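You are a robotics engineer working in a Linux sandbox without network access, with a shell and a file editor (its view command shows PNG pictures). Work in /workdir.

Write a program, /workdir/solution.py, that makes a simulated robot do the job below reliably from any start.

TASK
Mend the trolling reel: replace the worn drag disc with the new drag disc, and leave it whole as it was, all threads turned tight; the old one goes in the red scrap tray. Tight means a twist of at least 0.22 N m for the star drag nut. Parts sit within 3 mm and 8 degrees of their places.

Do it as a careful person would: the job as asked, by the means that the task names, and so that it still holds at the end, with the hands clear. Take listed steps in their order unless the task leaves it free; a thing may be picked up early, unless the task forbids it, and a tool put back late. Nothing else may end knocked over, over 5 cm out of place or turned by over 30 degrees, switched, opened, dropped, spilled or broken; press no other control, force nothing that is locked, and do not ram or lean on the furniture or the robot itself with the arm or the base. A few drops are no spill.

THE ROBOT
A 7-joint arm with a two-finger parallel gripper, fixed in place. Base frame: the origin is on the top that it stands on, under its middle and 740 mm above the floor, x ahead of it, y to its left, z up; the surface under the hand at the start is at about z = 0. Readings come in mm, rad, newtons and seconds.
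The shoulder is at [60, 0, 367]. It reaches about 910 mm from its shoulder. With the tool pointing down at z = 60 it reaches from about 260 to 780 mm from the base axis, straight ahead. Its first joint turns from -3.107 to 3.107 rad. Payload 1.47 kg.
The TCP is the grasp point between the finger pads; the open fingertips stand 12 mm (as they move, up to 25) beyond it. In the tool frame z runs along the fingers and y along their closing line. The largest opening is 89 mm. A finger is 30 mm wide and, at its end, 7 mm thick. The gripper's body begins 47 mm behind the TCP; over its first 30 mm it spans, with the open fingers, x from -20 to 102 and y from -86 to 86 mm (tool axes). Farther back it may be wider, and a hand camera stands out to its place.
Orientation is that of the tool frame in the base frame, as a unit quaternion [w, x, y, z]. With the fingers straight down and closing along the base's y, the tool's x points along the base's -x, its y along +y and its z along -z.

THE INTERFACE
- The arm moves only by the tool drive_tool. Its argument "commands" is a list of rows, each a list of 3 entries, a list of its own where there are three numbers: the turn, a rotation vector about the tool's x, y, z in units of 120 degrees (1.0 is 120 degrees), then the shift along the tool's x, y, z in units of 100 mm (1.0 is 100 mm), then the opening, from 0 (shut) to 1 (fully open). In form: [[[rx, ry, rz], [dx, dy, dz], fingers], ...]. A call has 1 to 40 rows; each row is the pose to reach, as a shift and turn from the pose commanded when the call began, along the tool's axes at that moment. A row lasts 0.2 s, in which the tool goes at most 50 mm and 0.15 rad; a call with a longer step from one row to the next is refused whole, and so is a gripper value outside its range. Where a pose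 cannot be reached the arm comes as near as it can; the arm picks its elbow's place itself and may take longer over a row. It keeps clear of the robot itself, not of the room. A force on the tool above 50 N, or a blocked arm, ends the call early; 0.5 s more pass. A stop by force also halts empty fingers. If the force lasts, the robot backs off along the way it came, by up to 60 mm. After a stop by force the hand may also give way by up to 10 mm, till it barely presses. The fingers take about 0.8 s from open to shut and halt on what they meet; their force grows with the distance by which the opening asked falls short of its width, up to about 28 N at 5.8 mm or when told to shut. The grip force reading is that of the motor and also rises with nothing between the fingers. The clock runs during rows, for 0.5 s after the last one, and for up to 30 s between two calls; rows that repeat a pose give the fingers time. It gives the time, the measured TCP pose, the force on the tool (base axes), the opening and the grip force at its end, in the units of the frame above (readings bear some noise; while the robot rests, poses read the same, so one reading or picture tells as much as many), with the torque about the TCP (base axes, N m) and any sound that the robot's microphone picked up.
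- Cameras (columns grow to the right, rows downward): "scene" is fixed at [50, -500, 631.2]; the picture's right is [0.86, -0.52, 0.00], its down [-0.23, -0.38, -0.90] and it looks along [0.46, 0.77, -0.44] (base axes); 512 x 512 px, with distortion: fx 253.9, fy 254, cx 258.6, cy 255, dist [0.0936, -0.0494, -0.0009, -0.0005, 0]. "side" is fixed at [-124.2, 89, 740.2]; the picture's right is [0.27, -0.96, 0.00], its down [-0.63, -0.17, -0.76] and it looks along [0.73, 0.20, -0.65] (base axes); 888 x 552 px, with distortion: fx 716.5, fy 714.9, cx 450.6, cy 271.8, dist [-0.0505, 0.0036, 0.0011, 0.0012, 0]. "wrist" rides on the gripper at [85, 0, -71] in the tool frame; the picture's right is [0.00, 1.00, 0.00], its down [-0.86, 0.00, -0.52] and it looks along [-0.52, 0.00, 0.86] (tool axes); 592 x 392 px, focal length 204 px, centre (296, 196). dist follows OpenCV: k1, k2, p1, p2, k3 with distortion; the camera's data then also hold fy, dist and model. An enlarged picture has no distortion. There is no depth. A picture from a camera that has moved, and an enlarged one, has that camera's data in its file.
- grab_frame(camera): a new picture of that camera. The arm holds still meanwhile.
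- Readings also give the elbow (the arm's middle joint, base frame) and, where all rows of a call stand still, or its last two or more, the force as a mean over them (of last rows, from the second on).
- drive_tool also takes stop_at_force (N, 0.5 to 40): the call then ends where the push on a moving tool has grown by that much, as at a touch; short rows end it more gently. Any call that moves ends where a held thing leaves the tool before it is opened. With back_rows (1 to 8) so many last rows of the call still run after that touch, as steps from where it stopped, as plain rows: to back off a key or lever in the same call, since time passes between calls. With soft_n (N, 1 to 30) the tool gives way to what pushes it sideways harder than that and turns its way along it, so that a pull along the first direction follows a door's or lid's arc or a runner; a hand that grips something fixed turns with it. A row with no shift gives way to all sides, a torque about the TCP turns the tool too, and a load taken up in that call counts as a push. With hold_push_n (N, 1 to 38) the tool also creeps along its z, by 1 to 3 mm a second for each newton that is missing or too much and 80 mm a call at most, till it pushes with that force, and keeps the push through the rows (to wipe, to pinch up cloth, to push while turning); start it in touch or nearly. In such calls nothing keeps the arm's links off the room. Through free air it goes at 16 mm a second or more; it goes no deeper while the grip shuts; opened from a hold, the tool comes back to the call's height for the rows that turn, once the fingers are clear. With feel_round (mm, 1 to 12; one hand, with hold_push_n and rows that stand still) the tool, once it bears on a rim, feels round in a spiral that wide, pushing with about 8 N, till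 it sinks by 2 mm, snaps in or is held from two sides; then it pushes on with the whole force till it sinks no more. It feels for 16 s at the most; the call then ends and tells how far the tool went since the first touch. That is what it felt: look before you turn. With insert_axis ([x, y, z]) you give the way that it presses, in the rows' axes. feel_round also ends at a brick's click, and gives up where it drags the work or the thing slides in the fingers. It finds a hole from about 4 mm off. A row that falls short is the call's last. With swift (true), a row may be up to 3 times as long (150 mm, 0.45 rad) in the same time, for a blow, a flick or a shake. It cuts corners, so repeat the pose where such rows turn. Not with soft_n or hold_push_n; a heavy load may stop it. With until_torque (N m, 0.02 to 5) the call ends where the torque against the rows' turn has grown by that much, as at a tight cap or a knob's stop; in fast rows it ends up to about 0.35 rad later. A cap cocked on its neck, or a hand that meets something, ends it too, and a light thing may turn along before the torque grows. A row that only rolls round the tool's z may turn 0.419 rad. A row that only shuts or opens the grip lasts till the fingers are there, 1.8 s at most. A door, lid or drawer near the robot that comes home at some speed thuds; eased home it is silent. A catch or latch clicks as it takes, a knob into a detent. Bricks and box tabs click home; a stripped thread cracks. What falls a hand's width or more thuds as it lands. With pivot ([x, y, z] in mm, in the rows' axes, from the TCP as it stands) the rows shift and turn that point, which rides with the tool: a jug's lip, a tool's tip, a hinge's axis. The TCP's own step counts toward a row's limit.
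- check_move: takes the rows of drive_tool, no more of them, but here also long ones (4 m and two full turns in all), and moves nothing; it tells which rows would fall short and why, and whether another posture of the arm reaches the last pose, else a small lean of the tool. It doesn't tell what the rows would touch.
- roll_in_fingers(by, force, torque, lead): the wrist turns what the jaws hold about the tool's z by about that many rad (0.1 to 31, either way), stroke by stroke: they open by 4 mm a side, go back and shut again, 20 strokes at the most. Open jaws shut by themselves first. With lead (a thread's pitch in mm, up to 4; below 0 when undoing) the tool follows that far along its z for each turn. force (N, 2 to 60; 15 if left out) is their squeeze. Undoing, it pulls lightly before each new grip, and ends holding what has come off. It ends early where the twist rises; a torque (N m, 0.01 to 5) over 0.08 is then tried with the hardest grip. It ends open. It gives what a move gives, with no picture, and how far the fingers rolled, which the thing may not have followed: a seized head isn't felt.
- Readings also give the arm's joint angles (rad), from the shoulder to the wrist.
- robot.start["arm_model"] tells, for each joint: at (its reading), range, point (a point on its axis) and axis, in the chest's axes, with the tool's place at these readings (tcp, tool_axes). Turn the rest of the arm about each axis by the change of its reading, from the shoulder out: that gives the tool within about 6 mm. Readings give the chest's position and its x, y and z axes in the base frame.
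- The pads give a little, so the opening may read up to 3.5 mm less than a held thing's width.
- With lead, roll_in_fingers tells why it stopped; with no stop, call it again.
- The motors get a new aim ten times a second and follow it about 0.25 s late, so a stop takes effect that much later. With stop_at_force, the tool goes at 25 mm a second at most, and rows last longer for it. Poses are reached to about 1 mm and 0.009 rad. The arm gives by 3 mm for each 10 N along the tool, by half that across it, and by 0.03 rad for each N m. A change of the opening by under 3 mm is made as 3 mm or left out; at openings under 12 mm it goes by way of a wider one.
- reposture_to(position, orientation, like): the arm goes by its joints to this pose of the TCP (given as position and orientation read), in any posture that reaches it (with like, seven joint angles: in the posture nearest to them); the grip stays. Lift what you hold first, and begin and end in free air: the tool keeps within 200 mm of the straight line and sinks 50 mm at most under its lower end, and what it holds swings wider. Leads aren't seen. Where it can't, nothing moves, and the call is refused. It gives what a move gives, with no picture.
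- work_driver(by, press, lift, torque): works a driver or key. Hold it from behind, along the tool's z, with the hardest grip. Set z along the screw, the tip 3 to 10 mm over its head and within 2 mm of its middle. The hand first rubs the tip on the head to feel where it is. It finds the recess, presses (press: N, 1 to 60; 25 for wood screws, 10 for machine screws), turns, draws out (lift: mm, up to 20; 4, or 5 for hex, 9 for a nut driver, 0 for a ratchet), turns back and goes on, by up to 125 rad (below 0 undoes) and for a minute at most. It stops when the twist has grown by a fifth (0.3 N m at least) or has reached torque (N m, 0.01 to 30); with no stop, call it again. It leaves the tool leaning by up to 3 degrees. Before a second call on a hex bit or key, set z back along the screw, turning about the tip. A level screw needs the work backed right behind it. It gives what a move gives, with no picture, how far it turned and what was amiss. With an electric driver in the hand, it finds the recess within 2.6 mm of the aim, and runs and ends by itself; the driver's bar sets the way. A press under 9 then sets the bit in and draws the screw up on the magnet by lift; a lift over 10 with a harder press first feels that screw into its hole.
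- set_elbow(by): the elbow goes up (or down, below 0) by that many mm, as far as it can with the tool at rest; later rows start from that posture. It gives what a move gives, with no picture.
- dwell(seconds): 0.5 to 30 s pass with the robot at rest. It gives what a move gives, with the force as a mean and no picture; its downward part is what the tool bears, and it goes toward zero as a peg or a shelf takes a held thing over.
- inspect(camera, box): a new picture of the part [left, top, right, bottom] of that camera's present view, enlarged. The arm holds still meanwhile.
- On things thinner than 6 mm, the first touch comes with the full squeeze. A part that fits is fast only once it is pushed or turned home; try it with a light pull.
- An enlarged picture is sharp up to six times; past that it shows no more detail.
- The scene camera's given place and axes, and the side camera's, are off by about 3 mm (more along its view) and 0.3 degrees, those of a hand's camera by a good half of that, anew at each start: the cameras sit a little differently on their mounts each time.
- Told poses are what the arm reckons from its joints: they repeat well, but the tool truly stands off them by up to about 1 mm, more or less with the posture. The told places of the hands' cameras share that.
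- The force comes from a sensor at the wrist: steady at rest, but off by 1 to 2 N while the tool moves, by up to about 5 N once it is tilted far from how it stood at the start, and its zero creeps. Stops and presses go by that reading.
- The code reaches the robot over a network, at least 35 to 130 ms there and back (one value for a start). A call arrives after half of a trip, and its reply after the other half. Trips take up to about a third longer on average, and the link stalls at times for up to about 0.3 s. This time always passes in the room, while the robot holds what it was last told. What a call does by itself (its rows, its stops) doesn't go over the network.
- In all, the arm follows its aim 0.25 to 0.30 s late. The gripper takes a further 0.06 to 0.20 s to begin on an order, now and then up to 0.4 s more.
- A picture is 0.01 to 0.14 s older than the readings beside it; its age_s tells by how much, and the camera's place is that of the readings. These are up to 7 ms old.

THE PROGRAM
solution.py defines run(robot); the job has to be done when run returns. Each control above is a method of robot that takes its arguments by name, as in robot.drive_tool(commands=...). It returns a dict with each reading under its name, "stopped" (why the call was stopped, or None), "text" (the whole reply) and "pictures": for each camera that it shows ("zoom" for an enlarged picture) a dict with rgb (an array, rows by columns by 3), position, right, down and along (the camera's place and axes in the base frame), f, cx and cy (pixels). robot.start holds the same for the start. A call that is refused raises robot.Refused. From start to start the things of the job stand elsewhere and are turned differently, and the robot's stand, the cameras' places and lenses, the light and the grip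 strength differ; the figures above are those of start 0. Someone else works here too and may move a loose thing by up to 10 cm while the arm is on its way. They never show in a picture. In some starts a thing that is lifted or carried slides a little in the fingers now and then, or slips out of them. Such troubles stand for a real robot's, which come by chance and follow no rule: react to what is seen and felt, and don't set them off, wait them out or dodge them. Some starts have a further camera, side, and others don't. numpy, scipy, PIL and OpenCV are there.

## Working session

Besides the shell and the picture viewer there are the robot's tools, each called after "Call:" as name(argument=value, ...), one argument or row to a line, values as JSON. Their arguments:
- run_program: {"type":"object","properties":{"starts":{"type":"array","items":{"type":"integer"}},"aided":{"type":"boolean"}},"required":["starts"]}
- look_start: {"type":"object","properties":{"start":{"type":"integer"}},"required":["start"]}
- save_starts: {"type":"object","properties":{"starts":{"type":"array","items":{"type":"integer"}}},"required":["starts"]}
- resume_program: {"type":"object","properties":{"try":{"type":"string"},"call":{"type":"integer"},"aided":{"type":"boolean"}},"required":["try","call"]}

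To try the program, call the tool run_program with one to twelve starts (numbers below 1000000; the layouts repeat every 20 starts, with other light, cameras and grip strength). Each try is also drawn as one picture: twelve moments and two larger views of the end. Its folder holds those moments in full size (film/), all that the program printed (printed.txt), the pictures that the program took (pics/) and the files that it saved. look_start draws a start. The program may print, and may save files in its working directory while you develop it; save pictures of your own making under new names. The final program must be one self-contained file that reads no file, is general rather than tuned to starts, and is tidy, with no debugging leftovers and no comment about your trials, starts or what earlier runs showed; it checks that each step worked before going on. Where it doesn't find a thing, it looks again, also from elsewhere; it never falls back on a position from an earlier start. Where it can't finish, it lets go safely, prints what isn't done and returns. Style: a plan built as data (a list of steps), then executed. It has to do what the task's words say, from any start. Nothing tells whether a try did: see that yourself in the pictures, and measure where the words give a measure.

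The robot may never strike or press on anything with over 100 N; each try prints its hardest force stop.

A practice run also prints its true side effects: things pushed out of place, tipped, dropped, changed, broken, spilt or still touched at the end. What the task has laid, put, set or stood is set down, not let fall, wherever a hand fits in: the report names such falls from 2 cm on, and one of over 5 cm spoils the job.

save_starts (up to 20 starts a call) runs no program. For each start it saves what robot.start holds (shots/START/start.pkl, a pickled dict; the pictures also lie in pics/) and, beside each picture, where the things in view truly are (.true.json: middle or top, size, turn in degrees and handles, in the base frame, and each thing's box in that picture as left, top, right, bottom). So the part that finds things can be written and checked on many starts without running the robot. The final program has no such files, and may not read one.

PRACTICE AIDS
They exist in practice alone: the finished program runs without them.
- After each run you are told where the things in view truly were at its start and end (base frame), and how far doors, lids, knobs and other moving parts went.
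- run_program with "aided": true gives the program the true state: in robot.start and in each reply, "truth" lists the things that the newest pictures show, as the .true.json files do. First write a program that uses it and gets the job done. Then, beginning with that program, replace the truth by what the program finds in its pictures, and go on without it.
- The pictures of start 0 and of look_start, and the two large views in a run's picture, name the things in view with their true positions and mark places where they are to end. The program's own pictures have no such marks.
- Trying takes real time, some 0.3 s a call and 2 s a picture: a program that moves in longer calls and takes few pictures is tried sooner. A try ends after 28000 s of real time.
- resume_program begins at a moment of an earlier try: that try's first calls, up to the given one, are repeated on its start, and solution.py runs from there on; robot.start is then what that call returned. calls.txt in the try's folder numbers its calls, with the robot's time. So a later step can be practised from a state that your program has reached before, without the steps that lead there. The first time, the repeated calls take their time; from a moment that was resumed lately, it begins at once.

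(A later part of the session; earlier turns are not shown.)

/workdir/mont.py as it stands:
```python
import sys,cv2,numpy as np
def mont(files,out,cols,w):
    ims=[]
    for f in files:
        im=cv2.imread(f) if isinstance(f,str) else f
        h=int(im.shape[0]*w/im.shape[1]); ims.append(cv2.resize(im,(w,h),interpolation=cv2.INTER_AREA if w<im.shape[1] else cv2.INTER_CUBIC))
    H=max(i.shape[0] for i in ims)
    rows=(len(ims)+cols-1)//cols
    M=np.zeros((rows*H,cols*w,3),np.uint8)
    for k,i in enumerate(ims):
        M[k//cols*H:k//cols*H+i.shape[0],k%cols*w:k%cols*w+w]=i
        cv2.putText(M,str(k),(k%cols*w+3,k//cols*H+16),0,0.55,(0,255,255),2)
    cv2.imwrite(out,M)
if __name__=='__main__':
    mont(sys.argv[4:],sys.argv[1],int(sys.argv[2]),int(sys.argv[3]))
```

View /workdir/v/leaf.png

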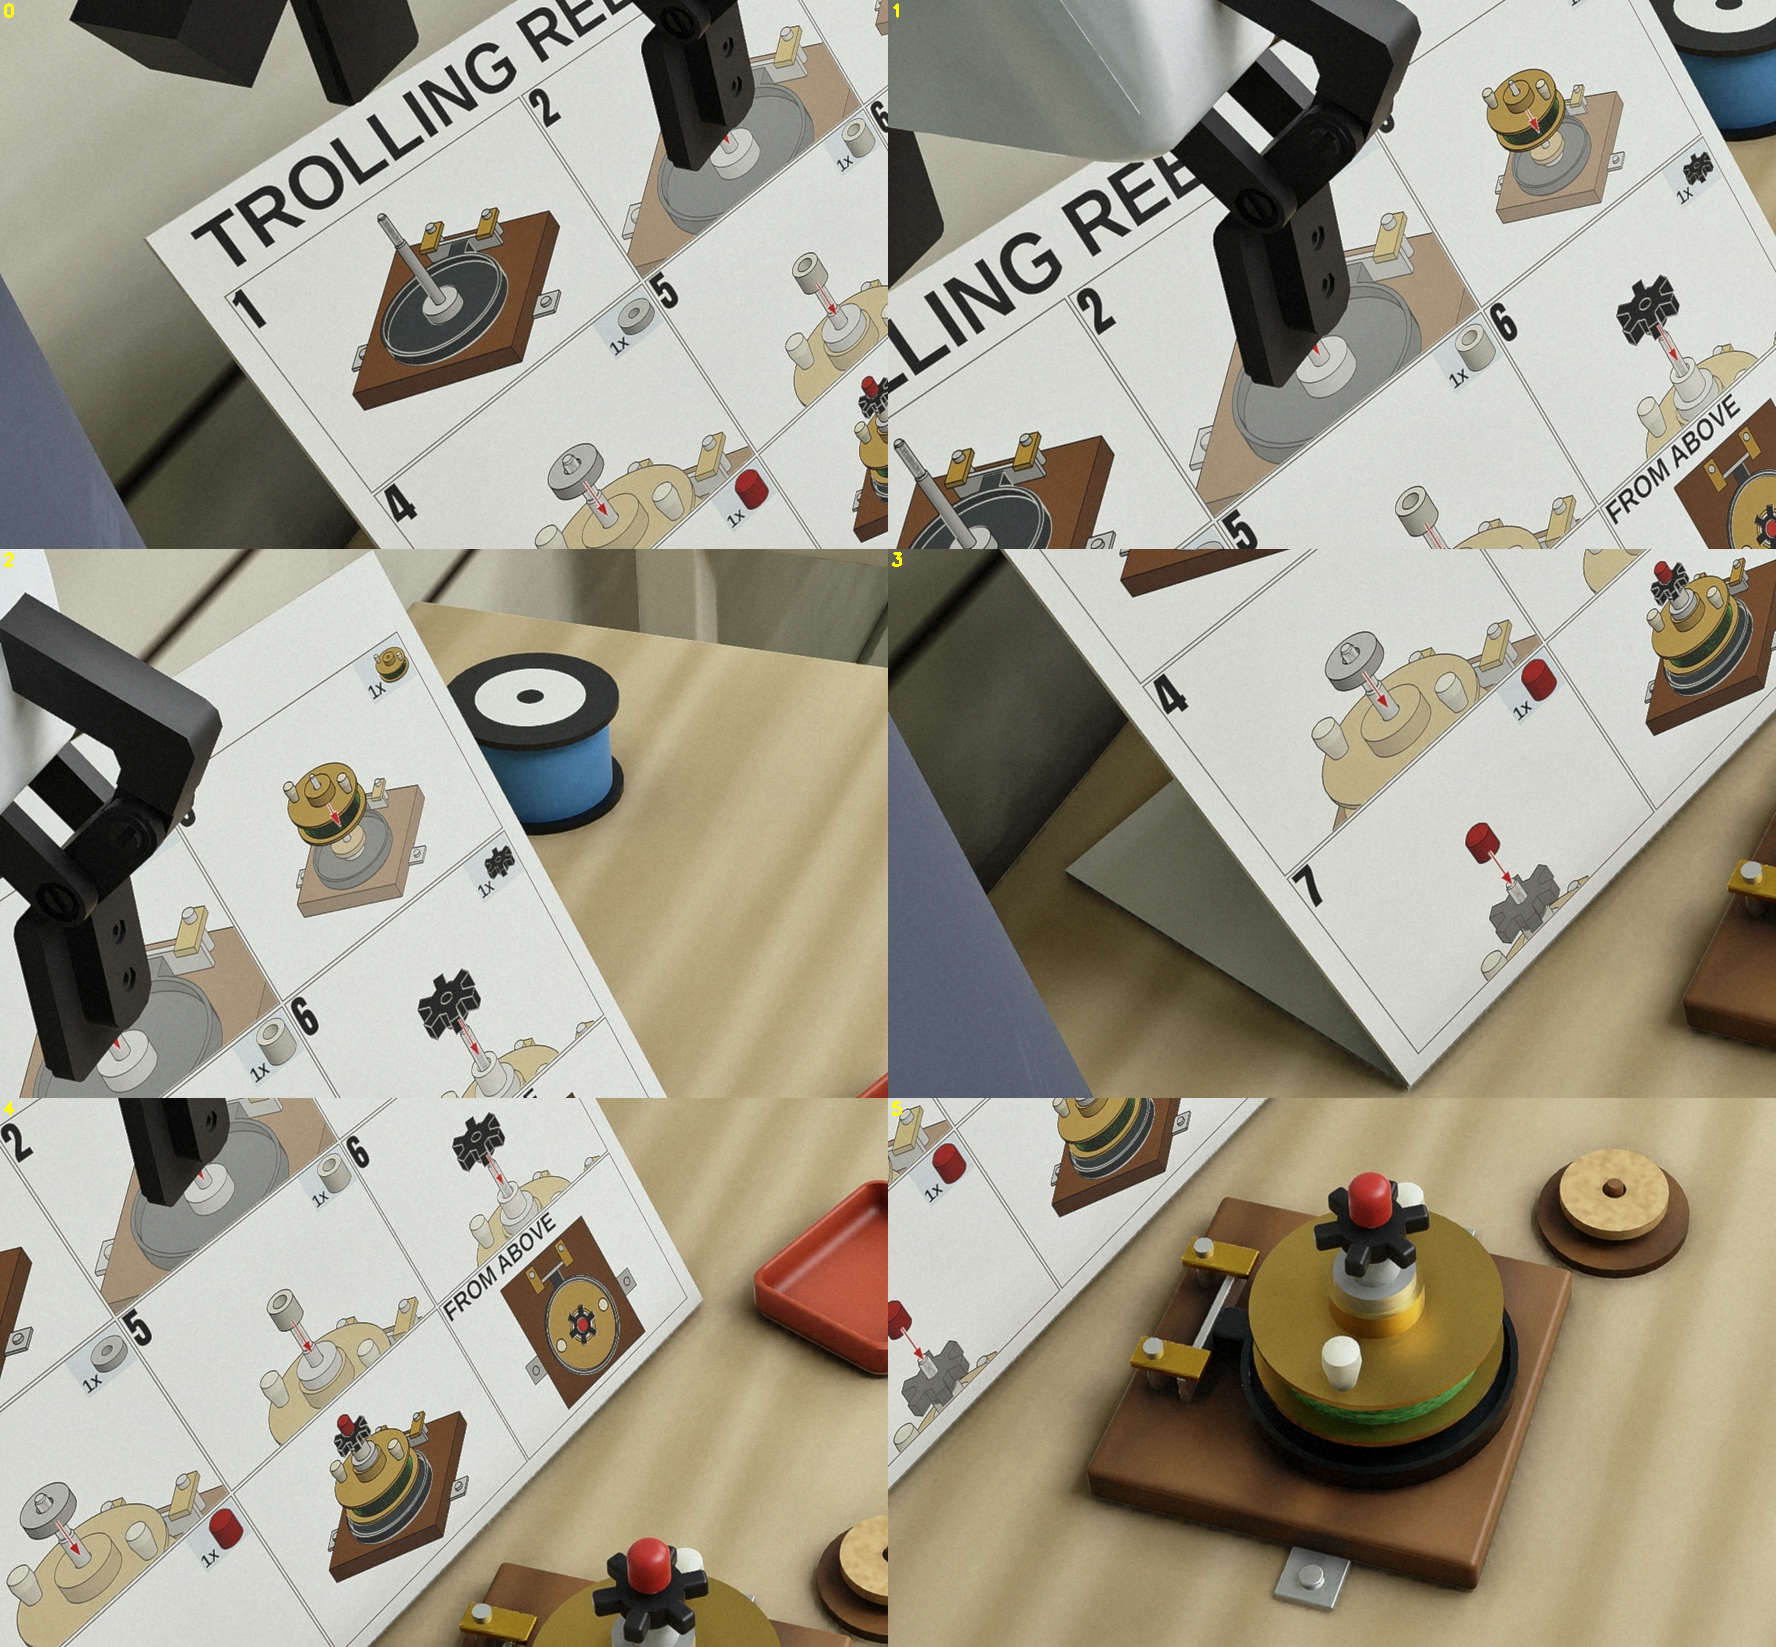

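View /workdir/v/w.png

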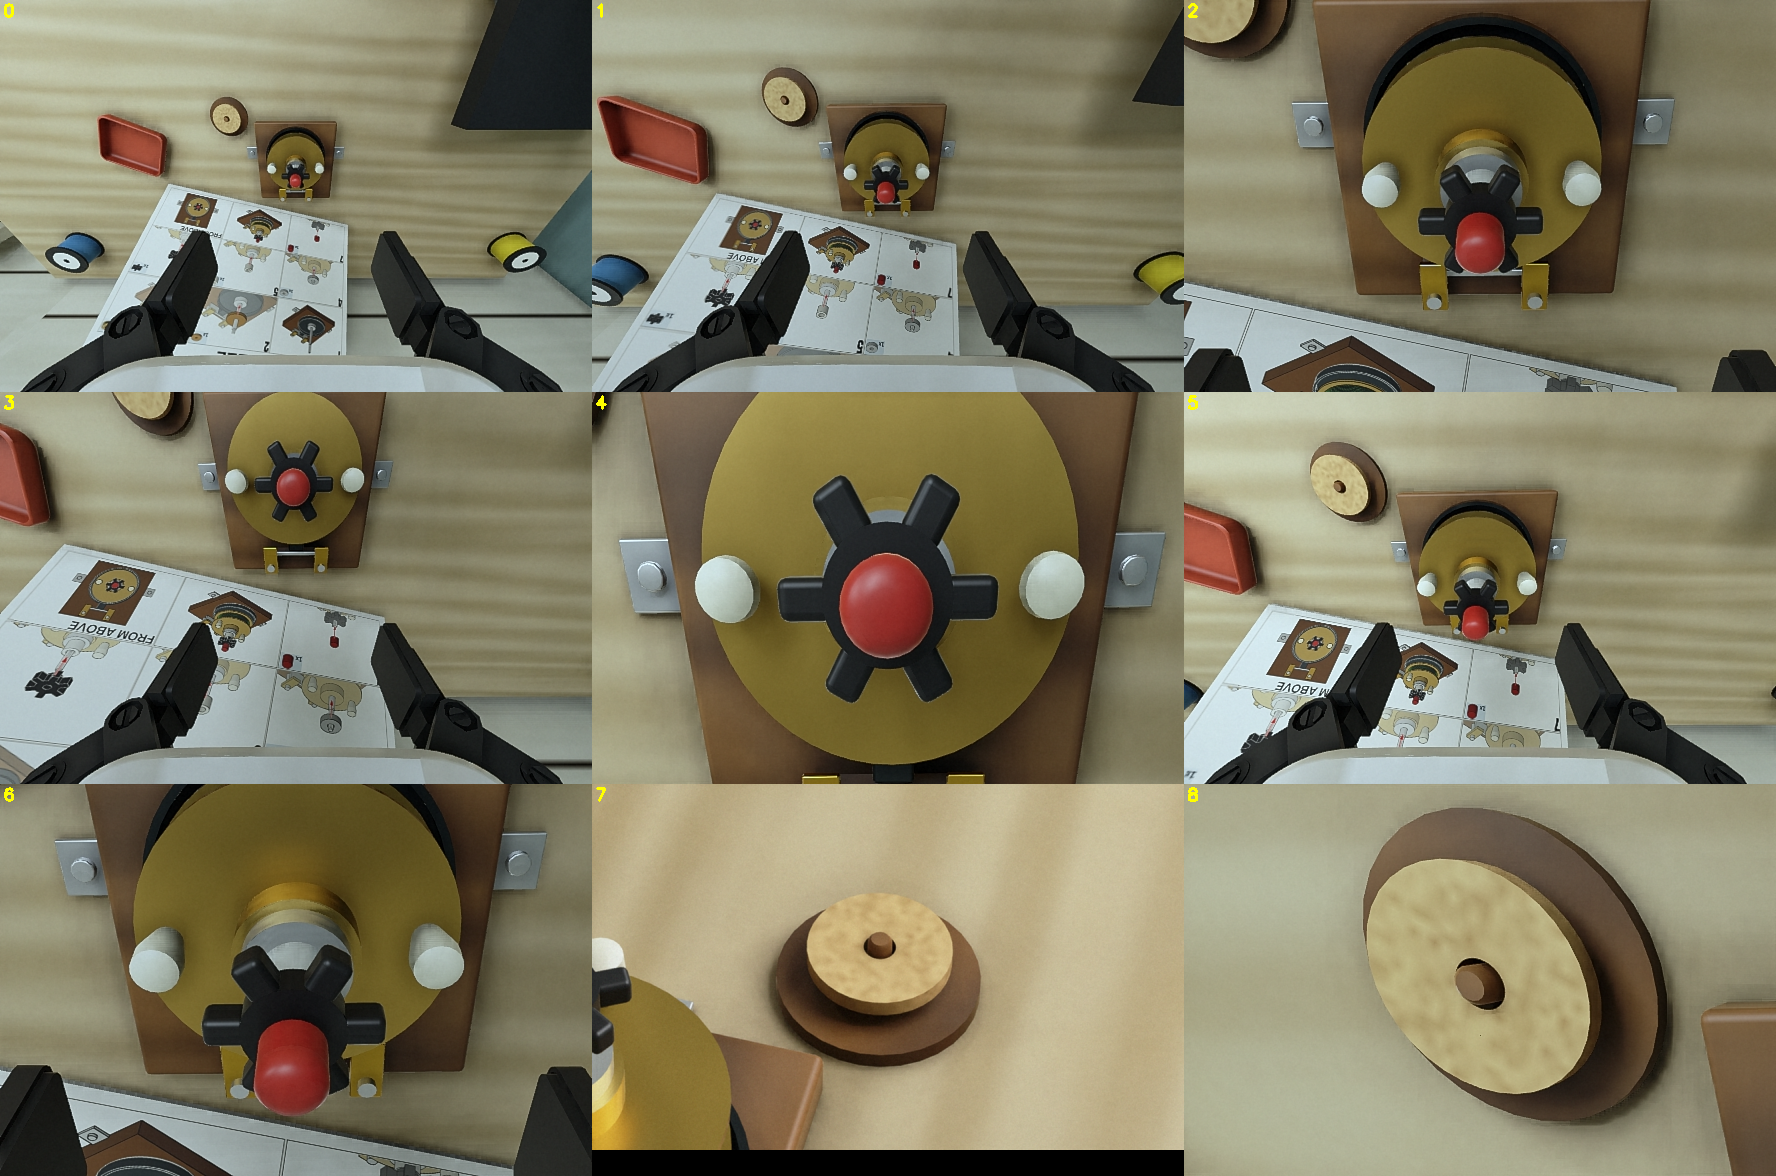

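```bash
cd /workdir; cat > lib0.py <<'E'
import numpy as np, cv2
from scipy.spatial.transform import Rotation as Rot
def Rq(q): return Rot.from_quat([q[1],q[2],q[3],q[0]]).as_matrix()
def qR(R):
    q=Rot.from_matrix(R).as_quat(); return [q[3],q[0],q[1],q[2]]
def down(yaw):
    c,s=np.cos(yaw),np.sin(yaw)
    return np.array([[c,s,0],[s,-c,0],[0,0,-1.]])
def wrap(a): return (a+np.pi)%(2*np.pi)-np.pi
def az(p): return np.arctan2(p[1],p[0]-60)
class Arm:
    def __init__(s,robot):
        s.r=robot; s.last=robot.start; s.g=min(1,s.last['width']/89); s.sync()
    def sync(s): s.cp=s.p; s.cR=s.R
    @property
    def p(s): return np.array(s.last['position'],float)
    @property
    def R(s): return Rq(s.last['orientation'])
    @property
    def yaw(s): return np.arctan2(s.R[1,0],s.R[0,0])
    def call(s,name,**k):
        o=getattr(s.r,name)(**k)
        if 'position' in o: s.last=o
        return o
    def show(s,tag='',full=False):
        o=s.last
        e=np.degrees(Rot.from_matrix(s.R@s.cR.T).as_rotvec()).round(2)
        print(tag,'t',o['clock'],'p',o['position'],'dp',(s.p-s.cp).round(1),'dR',e,'yaw %.1f'%np.degrees(s.yaw),'F',o['wrist_force'],'T',o['ft_torque'],'w',o['width'],'gf',o['grip_force'],'stop',o['stopped'],'j',np.round(o['joint angles'],2))
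        std=('clock','position','orientation','wrist_force','ft_torque','width','grip_force','joint angles','elbow','chest','joints allow')
        for l in o['text'].split('\n'):
            if full or not l.startswith(std): print('     |',l)
    def truth(s,pic=True):
        o=s.r.grab_frame(camera='wrist') if pic else s.last
        for t in o.get('truth',[]):
            if 'centre' in t and t['name']!='leaflet': print('     T',t['name'],t['centre'],t['yaw'],t['tilt'])
        return o
    def go(s,p=None,R=None,g=None,step=35,astep=0.13,hold=1,**k):
        p=s.cp if p is None else np.array(p,float); R=s.cR if R is None else R
        if g is not None: s.g=g
        d=s.cR.T@(p-s.cp); rv=Rot.from_matrix(s.cR.T@R).as_rotvec()
        n=int(max(1,np.ceil(np.linalg.norm(d)/step),np.ceil(np.linalg.norm(rv)/astep)))
        n=min(n,40-hold)
        rows=[[list(rv*i/n/np.radians(120)),list(d*i/n/100),s.g] for i in range(1,n+1)]
        rows+=[rows[-1]]*hold
        o=s.call('drive_tool',commands=rows[:40],**k)
        s.cp,s.cR=p,R
        if o['stopped']: s.sync()
        return o
    def grip(s,g):
        s.g=g
        return s.call('drive_tool',commands=[[[0,0,0],[0,0,0],g]])
    def repost(s,p,yaw):
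        a=az(p)
        o=s.call('reposture_to',position=list(p),orientation=qR(down(yaw)),like=[a,0,0,1.3,0,1.3,wrap(a-yaw)])
        s.cp=np.array(p,float); s.cR=down(yaw)
        return o
    def zoom(s,P,r):
        c=dict(position=s.p+s.R@[85,0,-71],right=s.R@[0,1,0],down=s.R@[-.857,0,-.515],along=s.R@[-.515,0,.857],f=204,cx=296,cy=196)
        u,v=proj(c,P)
        return s.r.inspect(camera='wrist',box=[int(max(0,u-1.5*r)),int(max(0,v-r)),int(min(592,u+1.5*r)),int(min(392,v+r))])
    def fixed(s,P,r,cam='side'):
        c=s.r.start['pictures'].get(cam) or s.r.grab_frame(camera=cam)['pictures'][cam]
        u,v=proj(c,P)
        return s.r.inspect(camera=cam,box=[int(u-1.5*r),int(v-r),int(u+1.5*r),int(v+r)])
def proj(c,P):
    d=np.array(P,float)-c['position']
    z=d@c['along']
    return np.stack([c['cx']+c['f']*(d@c['right'])/z,c['cy']+c.get('fy',c['f'])*(d@c['down'])/z],-1)
E
cat > tail.py <<'E'
def run(robot):
    a=Arm(robot)
    a.repost([400,80,300],-np.pi/2); a.show('rep',True)
    a.go([400,80,60]); a.show()
    a.go(); a.show()
    for w in (89,70,56,48,42,32,20,16,8):
        a.grip(w/89); a.show('grip %d'%w)
        a.go([400,80,30]); a.show()
        a.go([400,80,5],step=1.0,stop_at_force=3); a.show('touch %d'%w)
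        a.call('dwell',seconds=0.5); a.show('  dwell')
        a.go([400,80,40]); a.show()
    a.go([400,80,200]); a.show()
    for yaw in (-60,0,60,120,180):
        a.go(R=down(np.radians(yaw))); a.show('yaw %d'%yaw)
    a.go(R=down(np.radians(20)));a.go(R=down(np.radians(-90))); a.show()
    a.go([380,285,200]); a.show()
    a.go([380,285,160],g=1); a.show()
    a.fixed([380,285,200],130)
E
cat lib0.py tail.py > solution.py
```

```text
(no output)
```

Call:
run_program(
  starts=[5],
  aided=true,
)

```text
start 5: the program crashed; ended at 0 s after 1 calls; force stops 0; side effects: none; picture: runs/003_start5/film.png
truly, at the start (base frame, mm): new drag disc middle [558.0, 307.0, 17.0], turned -8.0 degrees; reel spool middle [380.0, 285.0, 63.0], turned 0.0 degrees; pressure ring middle [380.0, 285.0, 82.0], turned 0.0 degrees; spacer sleeve middle [380.0, 285.0, 93.0], turned 0.0 degrees; star drag nut middle [380.0, 285.0, 107.0], turned 0.0 degrees; spindle cap middle [380.0, 285.0, 127.0], turned 0.0 degrees; red scrap tray inside top [561.0, 131.0, 4.0], turned 27.0 degrees; red scrap tray middle [561.0, 131.0, 11.0], turned 27.0 degrees
truly, at the end (base frame, mm): new drag disc middle [558.0, 307.0, 17.0], turned -8.0 degrees; reel spool middle [380.0, 285.0, 63.0], turned 0.0 degrees; pressure ring middle [380.0, 285.0, 82.0], turned 0.0 degrees; spacer sleeve middle [380.0, 285.0, 93.0], turned 0.0 degrees; star drag nut middle [380.0, 285.0, 107.0], turned 0.0 degrees; spindle cap middle [380.0, 285.0, 127.0], turned 0.0 degrees; red scrap tray inside top [561.0, 131.0, 4.0], turned 27.0 degrees; red scrap tray middle [561.0, 131.0, 11.0], turned 27.0 degrees
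Traceback (most recent call last):
  File "solution.py", line 71, in run
    a.repost([400,80,300],-np.pi/2); a.show('rep',True)
    ~~~~~~~~^^^^^^^^^^^^^^^^^^^^^^^
  File "solution.py", line 54, in repost
    o=s.call('reposture_to',position=list(p),orientation=qR(down(yaw)),like=[a,0,0,1.3,0,1.3,wrap(a-yaw)])
  File "solution.py", line 22, in call
    o=getattr(s.r,name)(**k)
Refused: it found no way there; nothing moved
```

```bash
cd /workdir; python3 - <<'E'
s=open('lib0.py').read()
s=s.replace('''    def grip(s,g):''','''    def turn(s,by,dz=0,step=0.4,hold=1,**k):
        # by: change of heading (counter-clockwise from above)
        n=int(np.ceil(abs(by)/step)) or 1
        rows=[[[0,0,-by*i/n/np.radians(120)],[0,0,-dz*i/n/100],s.g] for i in range(1,n+1)]
        rows+=[rows[-1]]*hold
        o=s.call('drive_tool',commands=rows,**k)
        s.cR=Rot.from_rotvec([0,0,by]).as_matrix()@s.cR; s.cp=s.cp+[0,0,dz]
        if o['stopped']: s.sync()
        return o
    def head(s,yaw,at=None):
        j7=s.last['joint angles'][6]
        want=wrap(az(s.cp if at is None else at)-yaw)
        cy=np.arctan2(s.cR[1,0],s.cR[0,0])
        by=wrap(yaw-cy); by+=2*np.pi*np.round((j7-want-by)/(2*np.pi))
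        s.turn(by); s.go(R=down(yaw))
    def grip(s,g):''')
open('lib0.py','w').write(s)
t=open('tail.py').read()
t=t.replace("a.repost([400,80,300],-np.pi/2); a.show('rep',True)","a.head(-np.pi/2); a.show('rep',True); a.go([400,80,300]); a.show()")
t=t.replace("a.go(R=down(np.radians(yaw)))","a.head(np.radians(yaw))").replace("(-60,0,60,120,180)","(-60,0,60,120,170)").replace("a.go(R=down(np.radians(20)));a.go(R=down(np.radians(-90)))","a.head(-np.pi/2)")
open('tail.py','w').write(t)
E
cat lib0.py tail.py > solution.py
```

```text
(no output)
```

Call:
run_program(
  starts=[5],
  aided=true,
)

```text
start 5: the program ran to its end; ended at 90 s after 66 calls; force stops 0; side effects: none; picture: runs/004_start5/film.png
truly, at the start (base frame, mm): new drag disc middle [558.0, 307.0, 17.0], turned -8.0 degrees; reel spool middle [380.0, 285.0, 63.0], turned 0.0 degrees; pressure ring middle [380.0, 285.0, 82.0], turned 0.0 degrees; spacer sleeve middle [380.0, 285.0, 93.0], turned 0.0 degrees; star drag nut middle [380.0, 285.0, 107.0], turned 0.0 degrees; spindle cap middle [380.0, 285.0, 127.0], turned 0.0 degrees; red scrap tray inside top [561.0, 131.0, 4.0], turned 27.0 degrees; red scrap tray middle [561.0, 131.0, 11.0], turned 27.0 degrees
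truly, at the end (base frame, mm): new drag disc middle [558.0, 307.0, 17.0], turned -8.0 degrees; reel spool middle [380.0, 285.0, 63.0], turned 0.0 degrees; pressure ring middle [380.0, 285.0, 82.0], turned 0.0 degrees; spacer sleeve middle [380.0, 285.0, 93.0], turned 0.0 degrees; star drag nut middle [380.0, 285.0, 107.0], turned 0.0 degrees; spindle cap middle [380.0, 285.0, 127.0], turned 0.0 degrees; red scrap tray inside top [561.0, 131.0, 4.0], turned 27.0 degrees; leaflet middle [447.0, 506.0, 133.0], turned -7.0 degrees; peg stand middle [558.0, 307.0, 12.0], turned -8.0 degrees; red scrap tray middle [561.0, 131.0, 11.0], turned 27.0 degrees
d in row 8: the force on the tool changed by as much as was asked; the commanded pose now lies on the row's line, as far along as the tool got
  dwell t 68.0 p [399.9, 80.3, 25.0] dp [-0.1  0.   0. ] dR [0. 0. 0.] yaw -89.8 F [0.2, 0.1, -0.3] T [-0.01, 0.02, 0.0] w 8.0 gf 0.1 stop None j [0.24 0.45 0.   2.63 0.03 0.06 1.78]
     | mean force: [0.26, -0.01, -0.25]
 t 69.0 p [400.0, 80.0, 39.8] dp [ 0.   0.  -0.2] dR [0. 0. 0.] yaw -89.8 F [0.1, -0.1, -0.1] T [0.01, 0.02, 0.0] w 8.0 gf 0.1 stop None j [ 0.24  0.39 -0.    2.65  0.03  0.11  1.78]
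 t 70.8 p [400.1, 80.6, 199.4] dp [ 0.1  0.6 -0.6] dR [0. 0. 0.] yaw -89.8 F [0.1, -0.1, -0.6] T [0.03, 0.02, 0.0] w 8.0 gf 0.1 stop None j [ 0.26 -0.18 -0.03  2.65 -0.    0.67  1.8 ]
yaw -60 t 73.0 p [400.3, 80.5, 199.7] dp [ 0.3  0.5 -0.3] dR [ 0.1  -0.06 -0.26] yaw -60.3 F [0.1, 0.2, -0.2] T [-0.02, 0.02, 0.0] w 8.0 gf 0.0 stop None j [ 0.3  -0.18 -0.08  2.65 -0.02  0.68  1.3 ]
yaw 0 t 75.4 p [400.3, 80.2, 199.5] dp [ 0.3  0.2 -0.5] dR [-0.23 -0.11 -0.11] yaw -0.1 F [0.5, 0.0, -0.5] T [0.0, 0.09, -0.02] w 8.0 gf 0.1 stop None j [ 0.4  -0.18 -0.17  2.65 -0.06  0.68  0.28]
     | mean force: [0.49, 0.02, -0.45]
yaw 60 t 77.8 p [400.3, 80.2, 199.3] dp [ 0.3  0.2 -0.7] dR [ 0.02 -0.26 -0.25] yaw 59.7 F [0.2, -0.4, -0.3] T [0.06, 0.03, 0.0] w 8.0 gf 0.1 stop None j [ 0.49 -0.19 -0.27  2.65 -0.08  0.68 -0.75]
     | mean force: [0.18, -0.38, -0.29]
yaw 120 t 80.2 p [400.2, 80.3, 200.1] dp [0.2 0.3 0.1] dR [-0.02 -0.26 -0.1 ] yaw 119.9 F [0.3, -0.1, -0.2] T [0.02, 0.04, 0.0] w 8.0 gf 0.0 stop None j [ 0.6  -0.2  -0.38  2.65 -0.12  0.68 -1.77]
     | mean force: [0.3, -0.2, -0.22]
yaw 170 t 82.6 p [400.5, 80.2, 199.9] dp [ 0.5  0.2 -0.1] dR [-0.2   0.36 -0.33] yaw 169.7 F [0.2, 0.2, -0.3] T [-0.02, 0.04, 0.0] w 8.0 gf 0.0 stop None j [ 0.76 -0.21 -0.54  2.64 -0.17  0.7  -2.6 ]
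     | mean force: [0.26, 0.06, -0.37]
 t 86.8 p [400.2, 80.6, 199.7] dp [ 0.2  0.6 -0.3] dR [ 0.08  0.08 -0.  ] yaw -90.0 F [0.2, 0.4, -0.3] T [-0.06, 0.03, 0.0] w 8.0 gf 0.0 stop None j [ 0.2  -0.18  0.03  2.65  0.01  0.68  1.79]
     | mean force: [0.17, 0.37, -0.24]
 t 88.8 p [380.0, 285.3, 199.4] dp [ 0.   0.3 -0.6] dR [-0.08  0.08 -0.  ] yaw -90.0 F [0.2, -0.3, -0.4] T [0.05, 0.03, 0.0] w 8.0 gf 0.0 stop None j [ 0.42  0.07  0.31  2.37 -0.03  0.71  2.33]
 t 90.0 p [380.6, 284.9, 159.5] dp [ 0.6 -0.1 -0.5] dR [-0.08 -0.08 -0.16] yaw -90.2 F [0.2, -0.7, 0.1] T [0.1, 0.05, 0.0] w 88.4 gf 0.1 stop None j [ 0.43  0.17  0.3   2.39 -0.09  0.59  2.37]
```

```bash
cd /workdir; cut -c1-230 runs/004_start5/printed.txt | grep -v "^ t\|mean force" | head -64
```

```text
rep t 4.2 p [389.9, 85.9, 381.2] dp [ 0.3 -0.2  0. ] dR [ 0.08 -0.08  0.16] yaw -89.8 F [0.1, 0.0, -0.2] T [0.02, 0.02, 0.0] w 88.8 gf 0.0 stop None j [ 0.22 -0.47  0.03  2.33  0.02  1.28  1.8 ]
     | clock: 4.2
     | position: [389.9, 85.9, 381.2]
     | orientation: [-0.001, 0.708, -0.706, 0.0]
     | wrist_force: [0.1, 0.0, -0.2]
     | ft_torque: [0.02, 0.02, 0.0]
     | width: 88.8
     | grip_force: 0.0
     | joint angles: [0.215, -0.469, 0.031, 2.332, 0.017, 1.278, 1.805]
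     | elbow: [-24.0, -16.9, 652.2]
     | joints allow a turn about the tool's z of: [1.571, -6.109]
     | chest position: [0.0, -0.0, 367.1]
     | chest axes: [[1.0, 0.0, 0.0], [0.0, 1.0, 0.0], [0.0, 0.0, 1.0]]
grip 89 t 9.6 p [399.9, 79.9, 59.9] dp [-0.1 -0.1 -0.1] dR [ 0.08 -0.08  0.16] yaw -89.8 F [0.2, 0.1, -0.4] T [-0.01, 0.02, 0.01] w 88.8 gf 0.1 stop None j [ 0.2   0.3   0.03  2.66 -0.04  0.17  1.82]
touch 89 t 15.2 p [400.1, 80.2, 12.2] dp [0. 0. 0.] dR [0. 0. 0.] yaw -89.8 F [0.3, 0.0, 0.0] T [0.01, 0.04, 0.0] w 88.8 gf 0.1 stop stopped in row 20: the force on the tool changed by as much as was asked; the commanded pose now 
     | stopped in row 20: the force on the tool changed by as much as was asked; the commanded pose now lies on the row's line, as far along as the tool got
  dwell t 16.3 p [400.0, 80.1, 12.2] dp [-0.1 -0.1  0. ] dR [-0.08 -0.08 -0.  ] yaw -89.8 F [0.4, -0.1, -0.2] T [0.01, 0.06, 0.01] w 88.8 gf 0.1 stop None j [ 0.22  0.5   0.    2.62 -0.04  0.03  1.83]
grip 70 t 18.5 p [399.4, 79.2, 39.8] dp [-0.6 -0.8 -0.2] dR [-0.08 -0.08 -0.  ] yaw -89.8 F [0.1, -0.2, -0.2] T [0.05, 0.03, 0.0] w 70.0 gf 0.0 stop None j [ 0.21  0.39  0.01  2.65 -0.03  0.1   1.82]
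touch 70 t 22.9 p [400.0, 79.5, 18.7] dp [0. 0. 0.] dR [0. 0. 0.] yaw -89.8 F [0.2, -0.4, 0.0] T [0.06, 0.02, 0.01] w 70.0 gf 0.2 stop stopped in row 14: the force on the tool changed by as much as was asked; the commanded pose no
     | stopped in row 14: the force on the tool changed by as much as was asked; the commanded pose now lies on the row's line, as far along as the tool got
  dwell t 23.9 p [399.8, 79.5, 18.7] dp [-0.2  0.   0. ] dR [0. 0. 0.] yaw -89.8 F [0.4, -0.3, 0.2] T [0.04, 0.03, 0.01] w 70.0 gf 0.0 stop None j [ 0.22  0.47  0.    2.62 -0.03  0.04  1.82]
grip 56 t 25.9 p [399.4, 79.8, 40.0] dp [-0.6 -0.2  0. ] dR [0. 0. 0.] yaw -89.8 F [0.0, -0.1, -0.7] T [0.03, 0.02, 0.0] w 56.0 gf 0.1 stop None j [ 0.22  0.38  0.01  2.65 -0.02  0.1   1.81]
touch 56 t 29.8 p [400.3, 79.9, 22.0] dp [0. 0. 0.] dR [0. 0. 0.] yaw -89.8 F [0.4, 0.0, 0.5] T [0.01, 0.06, 0.01] w 56.0 gf 0.0 stop stopped in row 11: the force on the tool changed by as much as was asked; the commanded pose now
     | stopped in row 11: the force on the tool changed by as much as was asked; the commanded pose now lies on the row's line, as far along as the tool got
  dwell t 30.8 p [400.2, 79.8, 22.0] dp [-0.1 -0.1  0. ] dR [0. 0. 0.] yaw -89.8 F [0.6, 0.0, 0.3] T [0.0, 0.07, 0.01] w 56.0 gf 0.0 stop None j [ 0.22  0.46  0.    2.63 -0.02  0.05  1.81]
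grip 48 t 32.8 p [399.7, 80.3, 39.9] dp [-0.3  0.3 -0.1] dR [0. 0. 0.] yaw -89.8 F [0.2, -0.2, -0.4] T [0.03, 0.02, 0.0] w 48.0 gf 0.0 stop None j [ 0.22  0.39  0.01  2.65 -0.01  0.11  1.8 ]
touch 48 t 36.1 p [399.8, 80.2, 23.2] dp [0. 0. 0.] dR [0. 0. 0.] yaw -89.8 F [0.8, 0.2, 0.7] T [-0.04, 0.08, 0.01] w 48.0 gf 0.1 stop stopped in row 8: the force on the tool changed by as much as was asked; the commanded pose now
     | stopped in row 8: the force on the tool changed by as much as was asked; the commanded pose now lies on the row's line, as far along as the tool got
  dwell t 37.1 p [399.7, 80.2, 23.2] dp [-0.1  0.   0. ] dR [0. 0. 0.] yaw -89.8 F [1.0, 0.4, 1.0] T [-0.05, 0.08, 0.0] w 48.0 gf 0.1 stop None j [ 0.22  0.45  0.    2.63 -0.01  0.06  1.8 ]
grip 42 t 39.1 p [399.4, 79.8, 39.5] dp [-0.6 -0.2 -0.5] dR [0. 0. 0.] yaw -89.8 F [0.1, -0.1, -0.1] T [0.02, 0.0, 0.0] w 42.0 gf 0.0 stop None j [ 0.22  0.39  0.    2.65 -0.    0.1   1.8 ]
touch 42 t 42.3 p [400.2, 79.5, 24.1] dp [0. 0. 0.] dR [0. 0. 0.] yaw -89.8 F [0.5, 0.1, 0.5] T [0.01, 0.09, 0.0] w 42.0 gf 0.0 stop stopped in row 8: the force on the tool changed by as much as was asked; the commanded pose now l
     | stopped in row 8: the force on the tool changed by as much as was asked; the commanded pose now lies on the row's line, as far along as the tool got
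  dwell t 43.3 p [400.1, 79.5, 24.1] dp [-0.1  0.   0. ] dR [0. 0. 0.] yaw -89.8 F [0.4, 0.1, 0.2] T [-0.02, 0.06, 0.0] w 42.0 gf 0.1 stop None j [0.22 0.45 0.   2.63 0.   0.06 1.8 ]
grip 32 t 45.3 p [399.6, 80.1, 39.6] dp [-0.4  0.1 -0.4] dR [0. 0. 0.] yaw -89.8 F [0.4, -0.3, 0.0] T [0.05, 0.05, 0.0] w 32.0 gf 0.1 stop None j [0.23 0.39 0.   2.65 0.   0.1  1.79]
touch 32 t 48.3 p [399.5, 80.3, 24.8] dp [0. 0. 0.] dR [0. 0. 0.] yaw -89.8 F [0.4, -0.3, 0.1] T [0.04, 0.04, 0.0] w 32.0 gf 0.1 stop stopped in row 7: the force on the tool changed by as much as was asked; the commanded pose now 
     | stopped in row 7: the force on the tool changed by as much as was asked; the commanded pose now lies on the row's line, as far along as the tool got
  dwell t 49.3 p [399.3, 80.2, 24.8] dp [-0.2 -0.1  0. ] dR [0. 0. 0.] yaw -89.8 F [0.3, -0.4, 0.3] T [0.06, 0.03, -0.01] w 32.0 gf 0.0 stop None j [0.23 0.45 0.   2.63 0.01 0.06 1.79]
grip 20 t 51.5 p [400.3, 80.1, 40.0] dp [0.3 0.1 0. ] dR [0. 0. 0.] yaw -89.8 F [0.5, -0.2, -0.3] T [0.02, 0.09, 0.0] w 20.0 gf 0.1 stop None j [0.23 0.39 0.   2.65 0.01 0.11 1.79]
touch 20 t 54.5 p [400.5, 80.2, 25.3] dp [0. 0. 0.] dR [0. 0. 0.] yaw -89.8 F [0.1, -0.3, 0.4] T [0.04, 0.01, 0.01] w 20.0 gf 0.0 stop stopped in row 7: the force on the tool changed by as much as was asked; the commanded pose now
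     | stopped in row 7: the force on the tool changed by as much as was asked; the commanded pose now lies on the row's line, as far along as the tool got
  dwell t 55.6 p [400.4, 80.3, 25.3] dp [-0.1  0.1  0. ] dR [0. 0. 0.] yaw -89.8 F [0.1, -0.2, 0.4] T [0.03, 0.02, 0.01] w 20.0 gf 0.0 stop None j [0.23 0.45 0.   2.63 0.01 0.06 1.78]
grip 16 t 57.9 p [399.7, 80.1, 39.7] dp [-0.3  0.1 -0.3] dR [0. 0. 0.] yaw -89.8 F [0.4, -0.1, -0.2] T [0.02, 0.07, 0.0] w 16.0 gf 0.1 stop None j [0.24 0.39 0.   2.65 0.02 0.1  1.78]
touch 16 t 60.8 p [399.7, 79.6, 25.3] dp [0. 0. 0.] dR [0. 0. 0.] yaw -89.8 F [0.4, 0.4, -0.1] T [-0.04, 0.07, 0.0] w 16.0 gf 0.0 stop stopped in row 6: the force on the tool changed by as much as was asked; the commanded pose now
     | stopped in row 6: the force on the tool changed by as much as was asked; the commanded pose now lies on the row's line, as far along as the tool got
  dwell t 61.8 p [399.7, 79.6, 25.3] dp [0. 0. 0.] dR [0. 0. 0.] yaw -89.8 F [0.2, 0.3, -0.2] T [-0.02, 0.04, 0.0] w 16.0 gf 0.2 stop None j [0.23 0.44 0.   2.63 0.02 0.06 1.78]
grip 8 t 63.8 p [400.1, 80.1, 39.8] dp [ 0.1  0.1 -0.2] dR [0. 0. 0.] yaw -89.8 F [0.2, 0.2, -0.1] T [-0.03, 0.05, -0.02] w 8.0 gf 0.0 stop None j [ 0.24  0.39 -0.    2.65  0.02  0.11  1.78]
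touch 8 t 66.9 p [400.0, 80.3, 25.0] dp [0. 0. 0.] dR [0. 0. 0.] yaw -89.8 F [0.2, -0.1, -0.2] T [0.0, 0.01, 0.0] w 8.0 gf 0.1 stop stopped in row 8: the force on the tool changed by as much as was asked; the commanded pose now li
     | stopped in row 8: the force on the tool changed by as much as was asked; the commanded pose now lies on the row's line, as far along as the tool got
  dwell t 68.0 p [399.9, 80.3, 25.0] dp [-0.1  0.   0. ] dR [0. 0. 0.] yaw -89.8 F [0.2, 0.1, -0.3] T [-0.01, 0.02, 0.0] w 8.0 gf 0.1 stop None j [0.24 0.45 0.   2.63 0.03 0.06 1.78]
yaw -60 t 73.0 p [400.3, 80.5, 199.7] dp [ 0.3  0.5 -0.3] dR [ 0.1  -0.06 -0.26] yaw -60.3 F [0.1, 0.2, -0.2] T [-0.02, 0.02, 0.0] w 8.0 gf 0.0 stop None j [ 0.3  -0.18 -0.08  2.65 -0.02  0.68  1.3 ]
yaw 0 t 75.4 p [400.3, 80.2, 199.5] dp [ 0.3  0.2 -0.5] dR [-0.23 -0.11 -0.11] yaw -0.1 F [0.5, 0.0, -0.5] T [0.0, 0.09, -0.02] w 8.0 gf 0.1 stop None j [ 0.4  -0.18 -0.17  2.65 -0.06  0.68  0.28]
yaw 60 t 77.8 p [400.3, 80.2, 199.3] dp [ 0.3  0.2 -0.7] dR [ 0.02 -0.26 -0.25] yaw 59.7 F [0.2, -0.4, -0.3] T [0.06, 0.03, 0.0] w 8.0 gf 0.1 stop None j [ 0.49 -0.19 -0.27  2.65 -0.08  0.68 -0.75]
yaw 120 t 80.2 p [400.2, 80.3, 200.1] dp [0.2 0.3 0.1] dR [-0.02 -0.26 -0.1 ] yaw 119.9 F [0.3, -0.1, -0.2] T [0.02, 0.04, 0.0] w 8.0 gf 0.0 stop None j [ 0.6  -0.2  -0.38  2.65 -0.12  0.68 -1.77]
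yaw 170 t 82.6 p [400.5, 80.2, 199.9] dp [ 0.5  0.2 -0.1] dR [-0.2   0.36 -0.33] yaw 169.7 F [0.2, 0.2, -0.3] T [-0.02, 0.04, 0.0] w 8.0 gf 0.0 stop None j [ 0.76 -0.21 -0.54  2.64 -0.17  0.7  -2.6 ]
```

```bash
cd /workdir; ls runs/004_start5/pics; cp runs/004_start5/pics/*zoom.png v/z.png
```

```text
000_scene.json
000_scene.png
000_side.json
000_side.png
000_wrist.json
000_wrist.png
080_zoom.json
080_zoom.png
```

View /workdir/v/z.png

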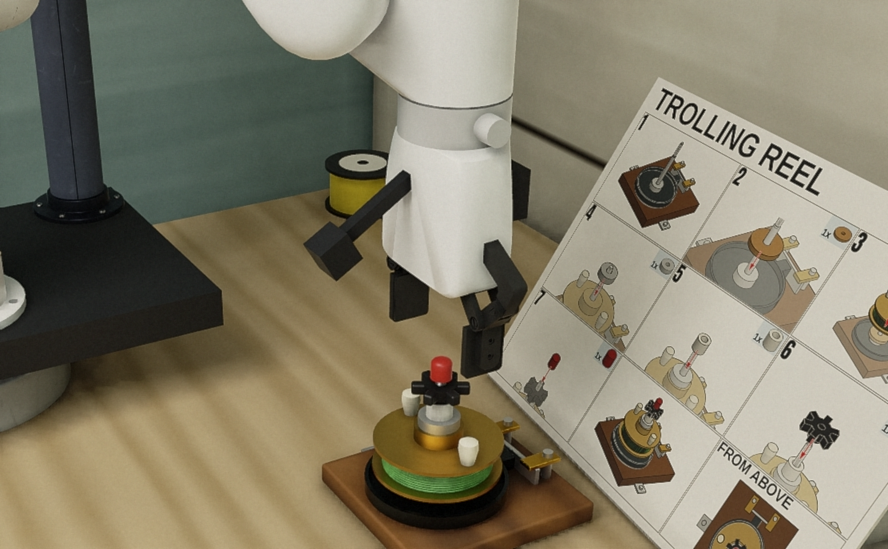

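```bash
cd /workdir; python3 - <<'E'
s=open('lib0.py').read()
s=s.replace("""'stop',o['stopped'],'j',np.round(o['joint angles'],2))""","""'j7',o['joint angles'][6])""").replace("'dR',e,","")
s=s.replace("print('     |',l)","print('     |',l[:260])")
s=s.replace("def proj(c,P):","def tip(w): return np.interp(w,[8,16,20,32,42,48,56,70,89],[25,25.3,25.3,24.8,24.1,23.2,22,18.7,12.2])\ndef proj(c,P):")
open('lib0.py','w').write(s)
E
cat > tail.py <<'E'
def run(robot):
    a=Arm(robot); X,Y=380,285
    a.head(-np.pi/2); a.go([X,Y,200],g=30/89)
    a.go([X,Y,146.5],step=15); a.show()
    a.zoom([X,Y,127],50)
    a.grip(0); a.show('grip')
    for i in range(10):
        a.go(a.cp+[0,0,1.5],step=1); a.show('pull')
        if a.last['wrist_force'][2]<-22: break
    a.zoom([X,Y,127],50)
    a.truth()
    a.fixed([X,Y,120],40)
E
cat lib0.py tail.py > solution.py
```

```text
(no output)
```

Call:
run_program(
  starts=[5],
  aided=true,
)

```text
start 5: the program ran to its end; ended at 22 s after 19 calls; force stops 0; side effects: reel cap is still touched; picture: runs/005_start5/film.png
truly, at the start (base frame, mm): new drag disc middle [558.0, 307.0, 17.0], turned -8.0 degrees; reel spool middle [380.0, 285.0, 63.0], turned 0.0 degrees; pressure ring middle [380.0, 285.0, 82.0], turned 0.0 degrees; spacer sleeve middle [380.0, 285.0, 93.0], turned 0.0 degrees; star drag nut middle [380.0, 285.0, 107.0], turned 0.0 degrees; spindle cap middle [380.0, 285.0, 127.0], turned 0.0 degrees; red scrap tray inside top [561.0, 131.0, 4.0], turned 27.0 degrees; red scrap tray middle [561.0, 131.0, 11.0], turned 27.0 degrees
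truly, at the end (base frame, mm): new drag disc middle [558.0, 307.0, 17.0], turned -8.0 degrees; reel spool middle [380.0, 285.0, 63.0], turned 0.0 degrees; pressure ring middle [380.0, 285.0, 82.0], turned 0.0 degrees; spacer sleeve middle [380.0, 285.0, 93.0], turned 0.0 degrees; star drag nut middle [380.0, 285.0, 107.0], turned 0.0 degrees; spindle cap middle [380.0, 285.0, 141.0], turned 0.0 degrees; red scrap tray inside top [561.0, 131.0, 4.0], turned 27.0 degrees; leaflet middle [447.0, 506.0, 133.0], turned -7.0 degrees; peg stand middle [558.0, 307.0, 12.0], turned -8.0 degrees; red scrap tray middle [561.0, 131.0, 11.0], turned 27.0 degrees
 t 8.4 p [380.6, 284.9, 146.2] dp [ 0.6 -0.1 -0.3] yaw -90.0 F [0.2, 0.1, -0.3] T [-0.02, 0.03, 0.01] w 30.4 gf 0.2 j7 2.389
grip t 9.7 p [379.9, 284.9, 146.5] dp [-0.1 -0.1  0. ] yaw -90.2 F [0.2, -0.2, 0.0] T [0.0, 0.01, -0.01] w 16.0 gf 27.4 j7 2.389
     | mean force: [0.46, -0.19, -0.17]
pull t 10.8 p [379.9, 284.9, 146.5] dp [-0.1 -0.1 -1.5] yaw -90.2 F [1.9, 1.3, -5.8] T [0.03, 0.0, -0.01] w 16.0 gf 27.3 j7 2.389
pull t 12.1 p [379.9, 284.9, 146.6] dp [-0.1 -0.1 -2.9] yaw -90.2 F [2.3, 1.7, -8.6] T [0.07, -0.02, -0.01] w 16.0 gf 27.6 j7 2.389
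pull t 13.2 p [379.9, 284.9, 146.6] dp [-0.1 -0.1 -4.4] yaw -90.2 F [4.1, 3.3, -13.5] T [0.08, -0.09, 0.0] w 16.0 gf 27.4 j7 2.389
pull t 14.4 p [379.8, 284.9, 146.6] dp [-0.2 -0.1 -5.9] yaw -90.2 F [5.2, 4.2, -15.8] T [0.09, -0.09, -0.01] w 16.0 gf 27.8 j7 2.388
pull t 15.7 p [379.8, 284.9, 146.6] dp [-0.2 -0.1 -7.4] yaw -90.2 F [6.2, 4.7, -18.2] T [0.16, -0.1, -0.01] w 16.0 gf 27.9 j7 2.388
pull t 16.9 p [380.1, 284.7, 155.0] dp [ 0.1 -0.3 -0.5] yaw -90.0 F [0.3, 0.2, -0.2] T [-0.02, 0.05, 0.0] w 16.0 gf 27.5 j7 2.377
     | heard: pop
pull t 18.0 p [380.1, 285.0, 157.3] dp [0.1 0.  0.3] yaw -90.0 F [-0.1, -0.1, -0.4] T [0.02, -0.01, 0.0] w 16.0 gf 27.7 j7 2.374
pull t 19.2 p [380.0, 285.0, 158.1] dp [ 0.   0.  -0.4] yaw -90.0 F [0.3, 0.1, -0.2] T [-0.01, 0.05, 0.0] w 16.0 gf 27.8 j7 2.374
pull t 20.4 p [379.7, 284.8, 159.8] dp [-0.3 -0.2 -0.2] yaw -90.0 F [0.5, 0.1, -0.5] T [0.01, 0.09, 0.0] w 16.0 gf 28.0 j7 2.37
pull t 21.6 p [380.0, 284.9, 161.1] dp [ 0.  -0.1 -0.4] yaw -90.0 F [0.5, -0.1, -0.2] T [0.03, 0.08, 0.0] w 16.0 gf 28.5 j7 2.368
     T new drag disc [558.0, 307.0, 17.0] -8.0 0
     T reel spool [380.0, 285.0, 63.0] 0.0 0
     T pressure ring [380.0, 285.0, 82.0] 0.0 0
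     T spacer sleeve [380.0, 285.0, 93.0] 0.0 0
     T star drag nut [380.0, 285.0, 107.0] 0.0 0
     T spindle cap [380.0, 285.0, 141.0] 0.0 0
     T peg stand [558.0, 307.0, 12.0] -8.0 0
     T red scrap tray [561.0, 131.0, 11.0] 27.0 0
```

```bash
cd /workdir; cat > tail.py <<'E'
def park(a,xy,z):
    a.go([a.cp[0],a.cp[1],200]); a.go([*xy,200]); a.go([*xy,z+8])
    a.go([*xy,z-6],step=1.5,stop_at_force=3); a.show('park')
    w=a.last['width']; a.grip((w+12)/89); a.go([*xy,90]); 
def run(robot):
    a=Arm(robot); X,Y=380,285
    a.head(-np.pi/2); a.go([X,Y,200],g=30/89)
    a.go([X,Y,146.5],step=15); a.grip(0)
    a.go([X,Y,175],step=2); a.show('pulled')
    park(a,(330,120),146.5-119)
    a.truth(); a.zoom([330,120,8],40)
    a.go([330,120,200]); a.go([X,Y,200],g=56/89)
    a.head(0); a.go([X,Y,160]); a.zoom([X,Y,115],50); a.fixed([X,Y,110],40)
    a.go([X,Y,126],step=15); a.show()
    a.grip(0); a.show('grip nut')
    a.zoom([X,Y,110],70)
    for i in range(4):
        a.call('roll_in_fingers',by=-31,lead=-1.5,force=28,torque=1.0); a.sync(); a.show('roll')
        a.truth()
        if a.last['grip_force']>5: break
    a.zoom([X,Y,125],70); a.fixed([X,Y,120],40)
E
cat lib0.py tail.py > solution.py; cat > sp.sh <<'E'
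#!/bin/bash
d=$(ls -d /workdir/runs/* | tail -1); cols=${1:-3}; w=${2:-592}; shift; shift
python3 /workdir/mont.py /workdir/v/m.png $cols $w $(ls $d/pics/*${1:-zoom}.png)
echo $d; ls $d/pics/*${1:-zoom}.png | xargs -n1 basename | tr '\n' ' '
E
chmod +x sp.sh
```

```text
(no output)
```

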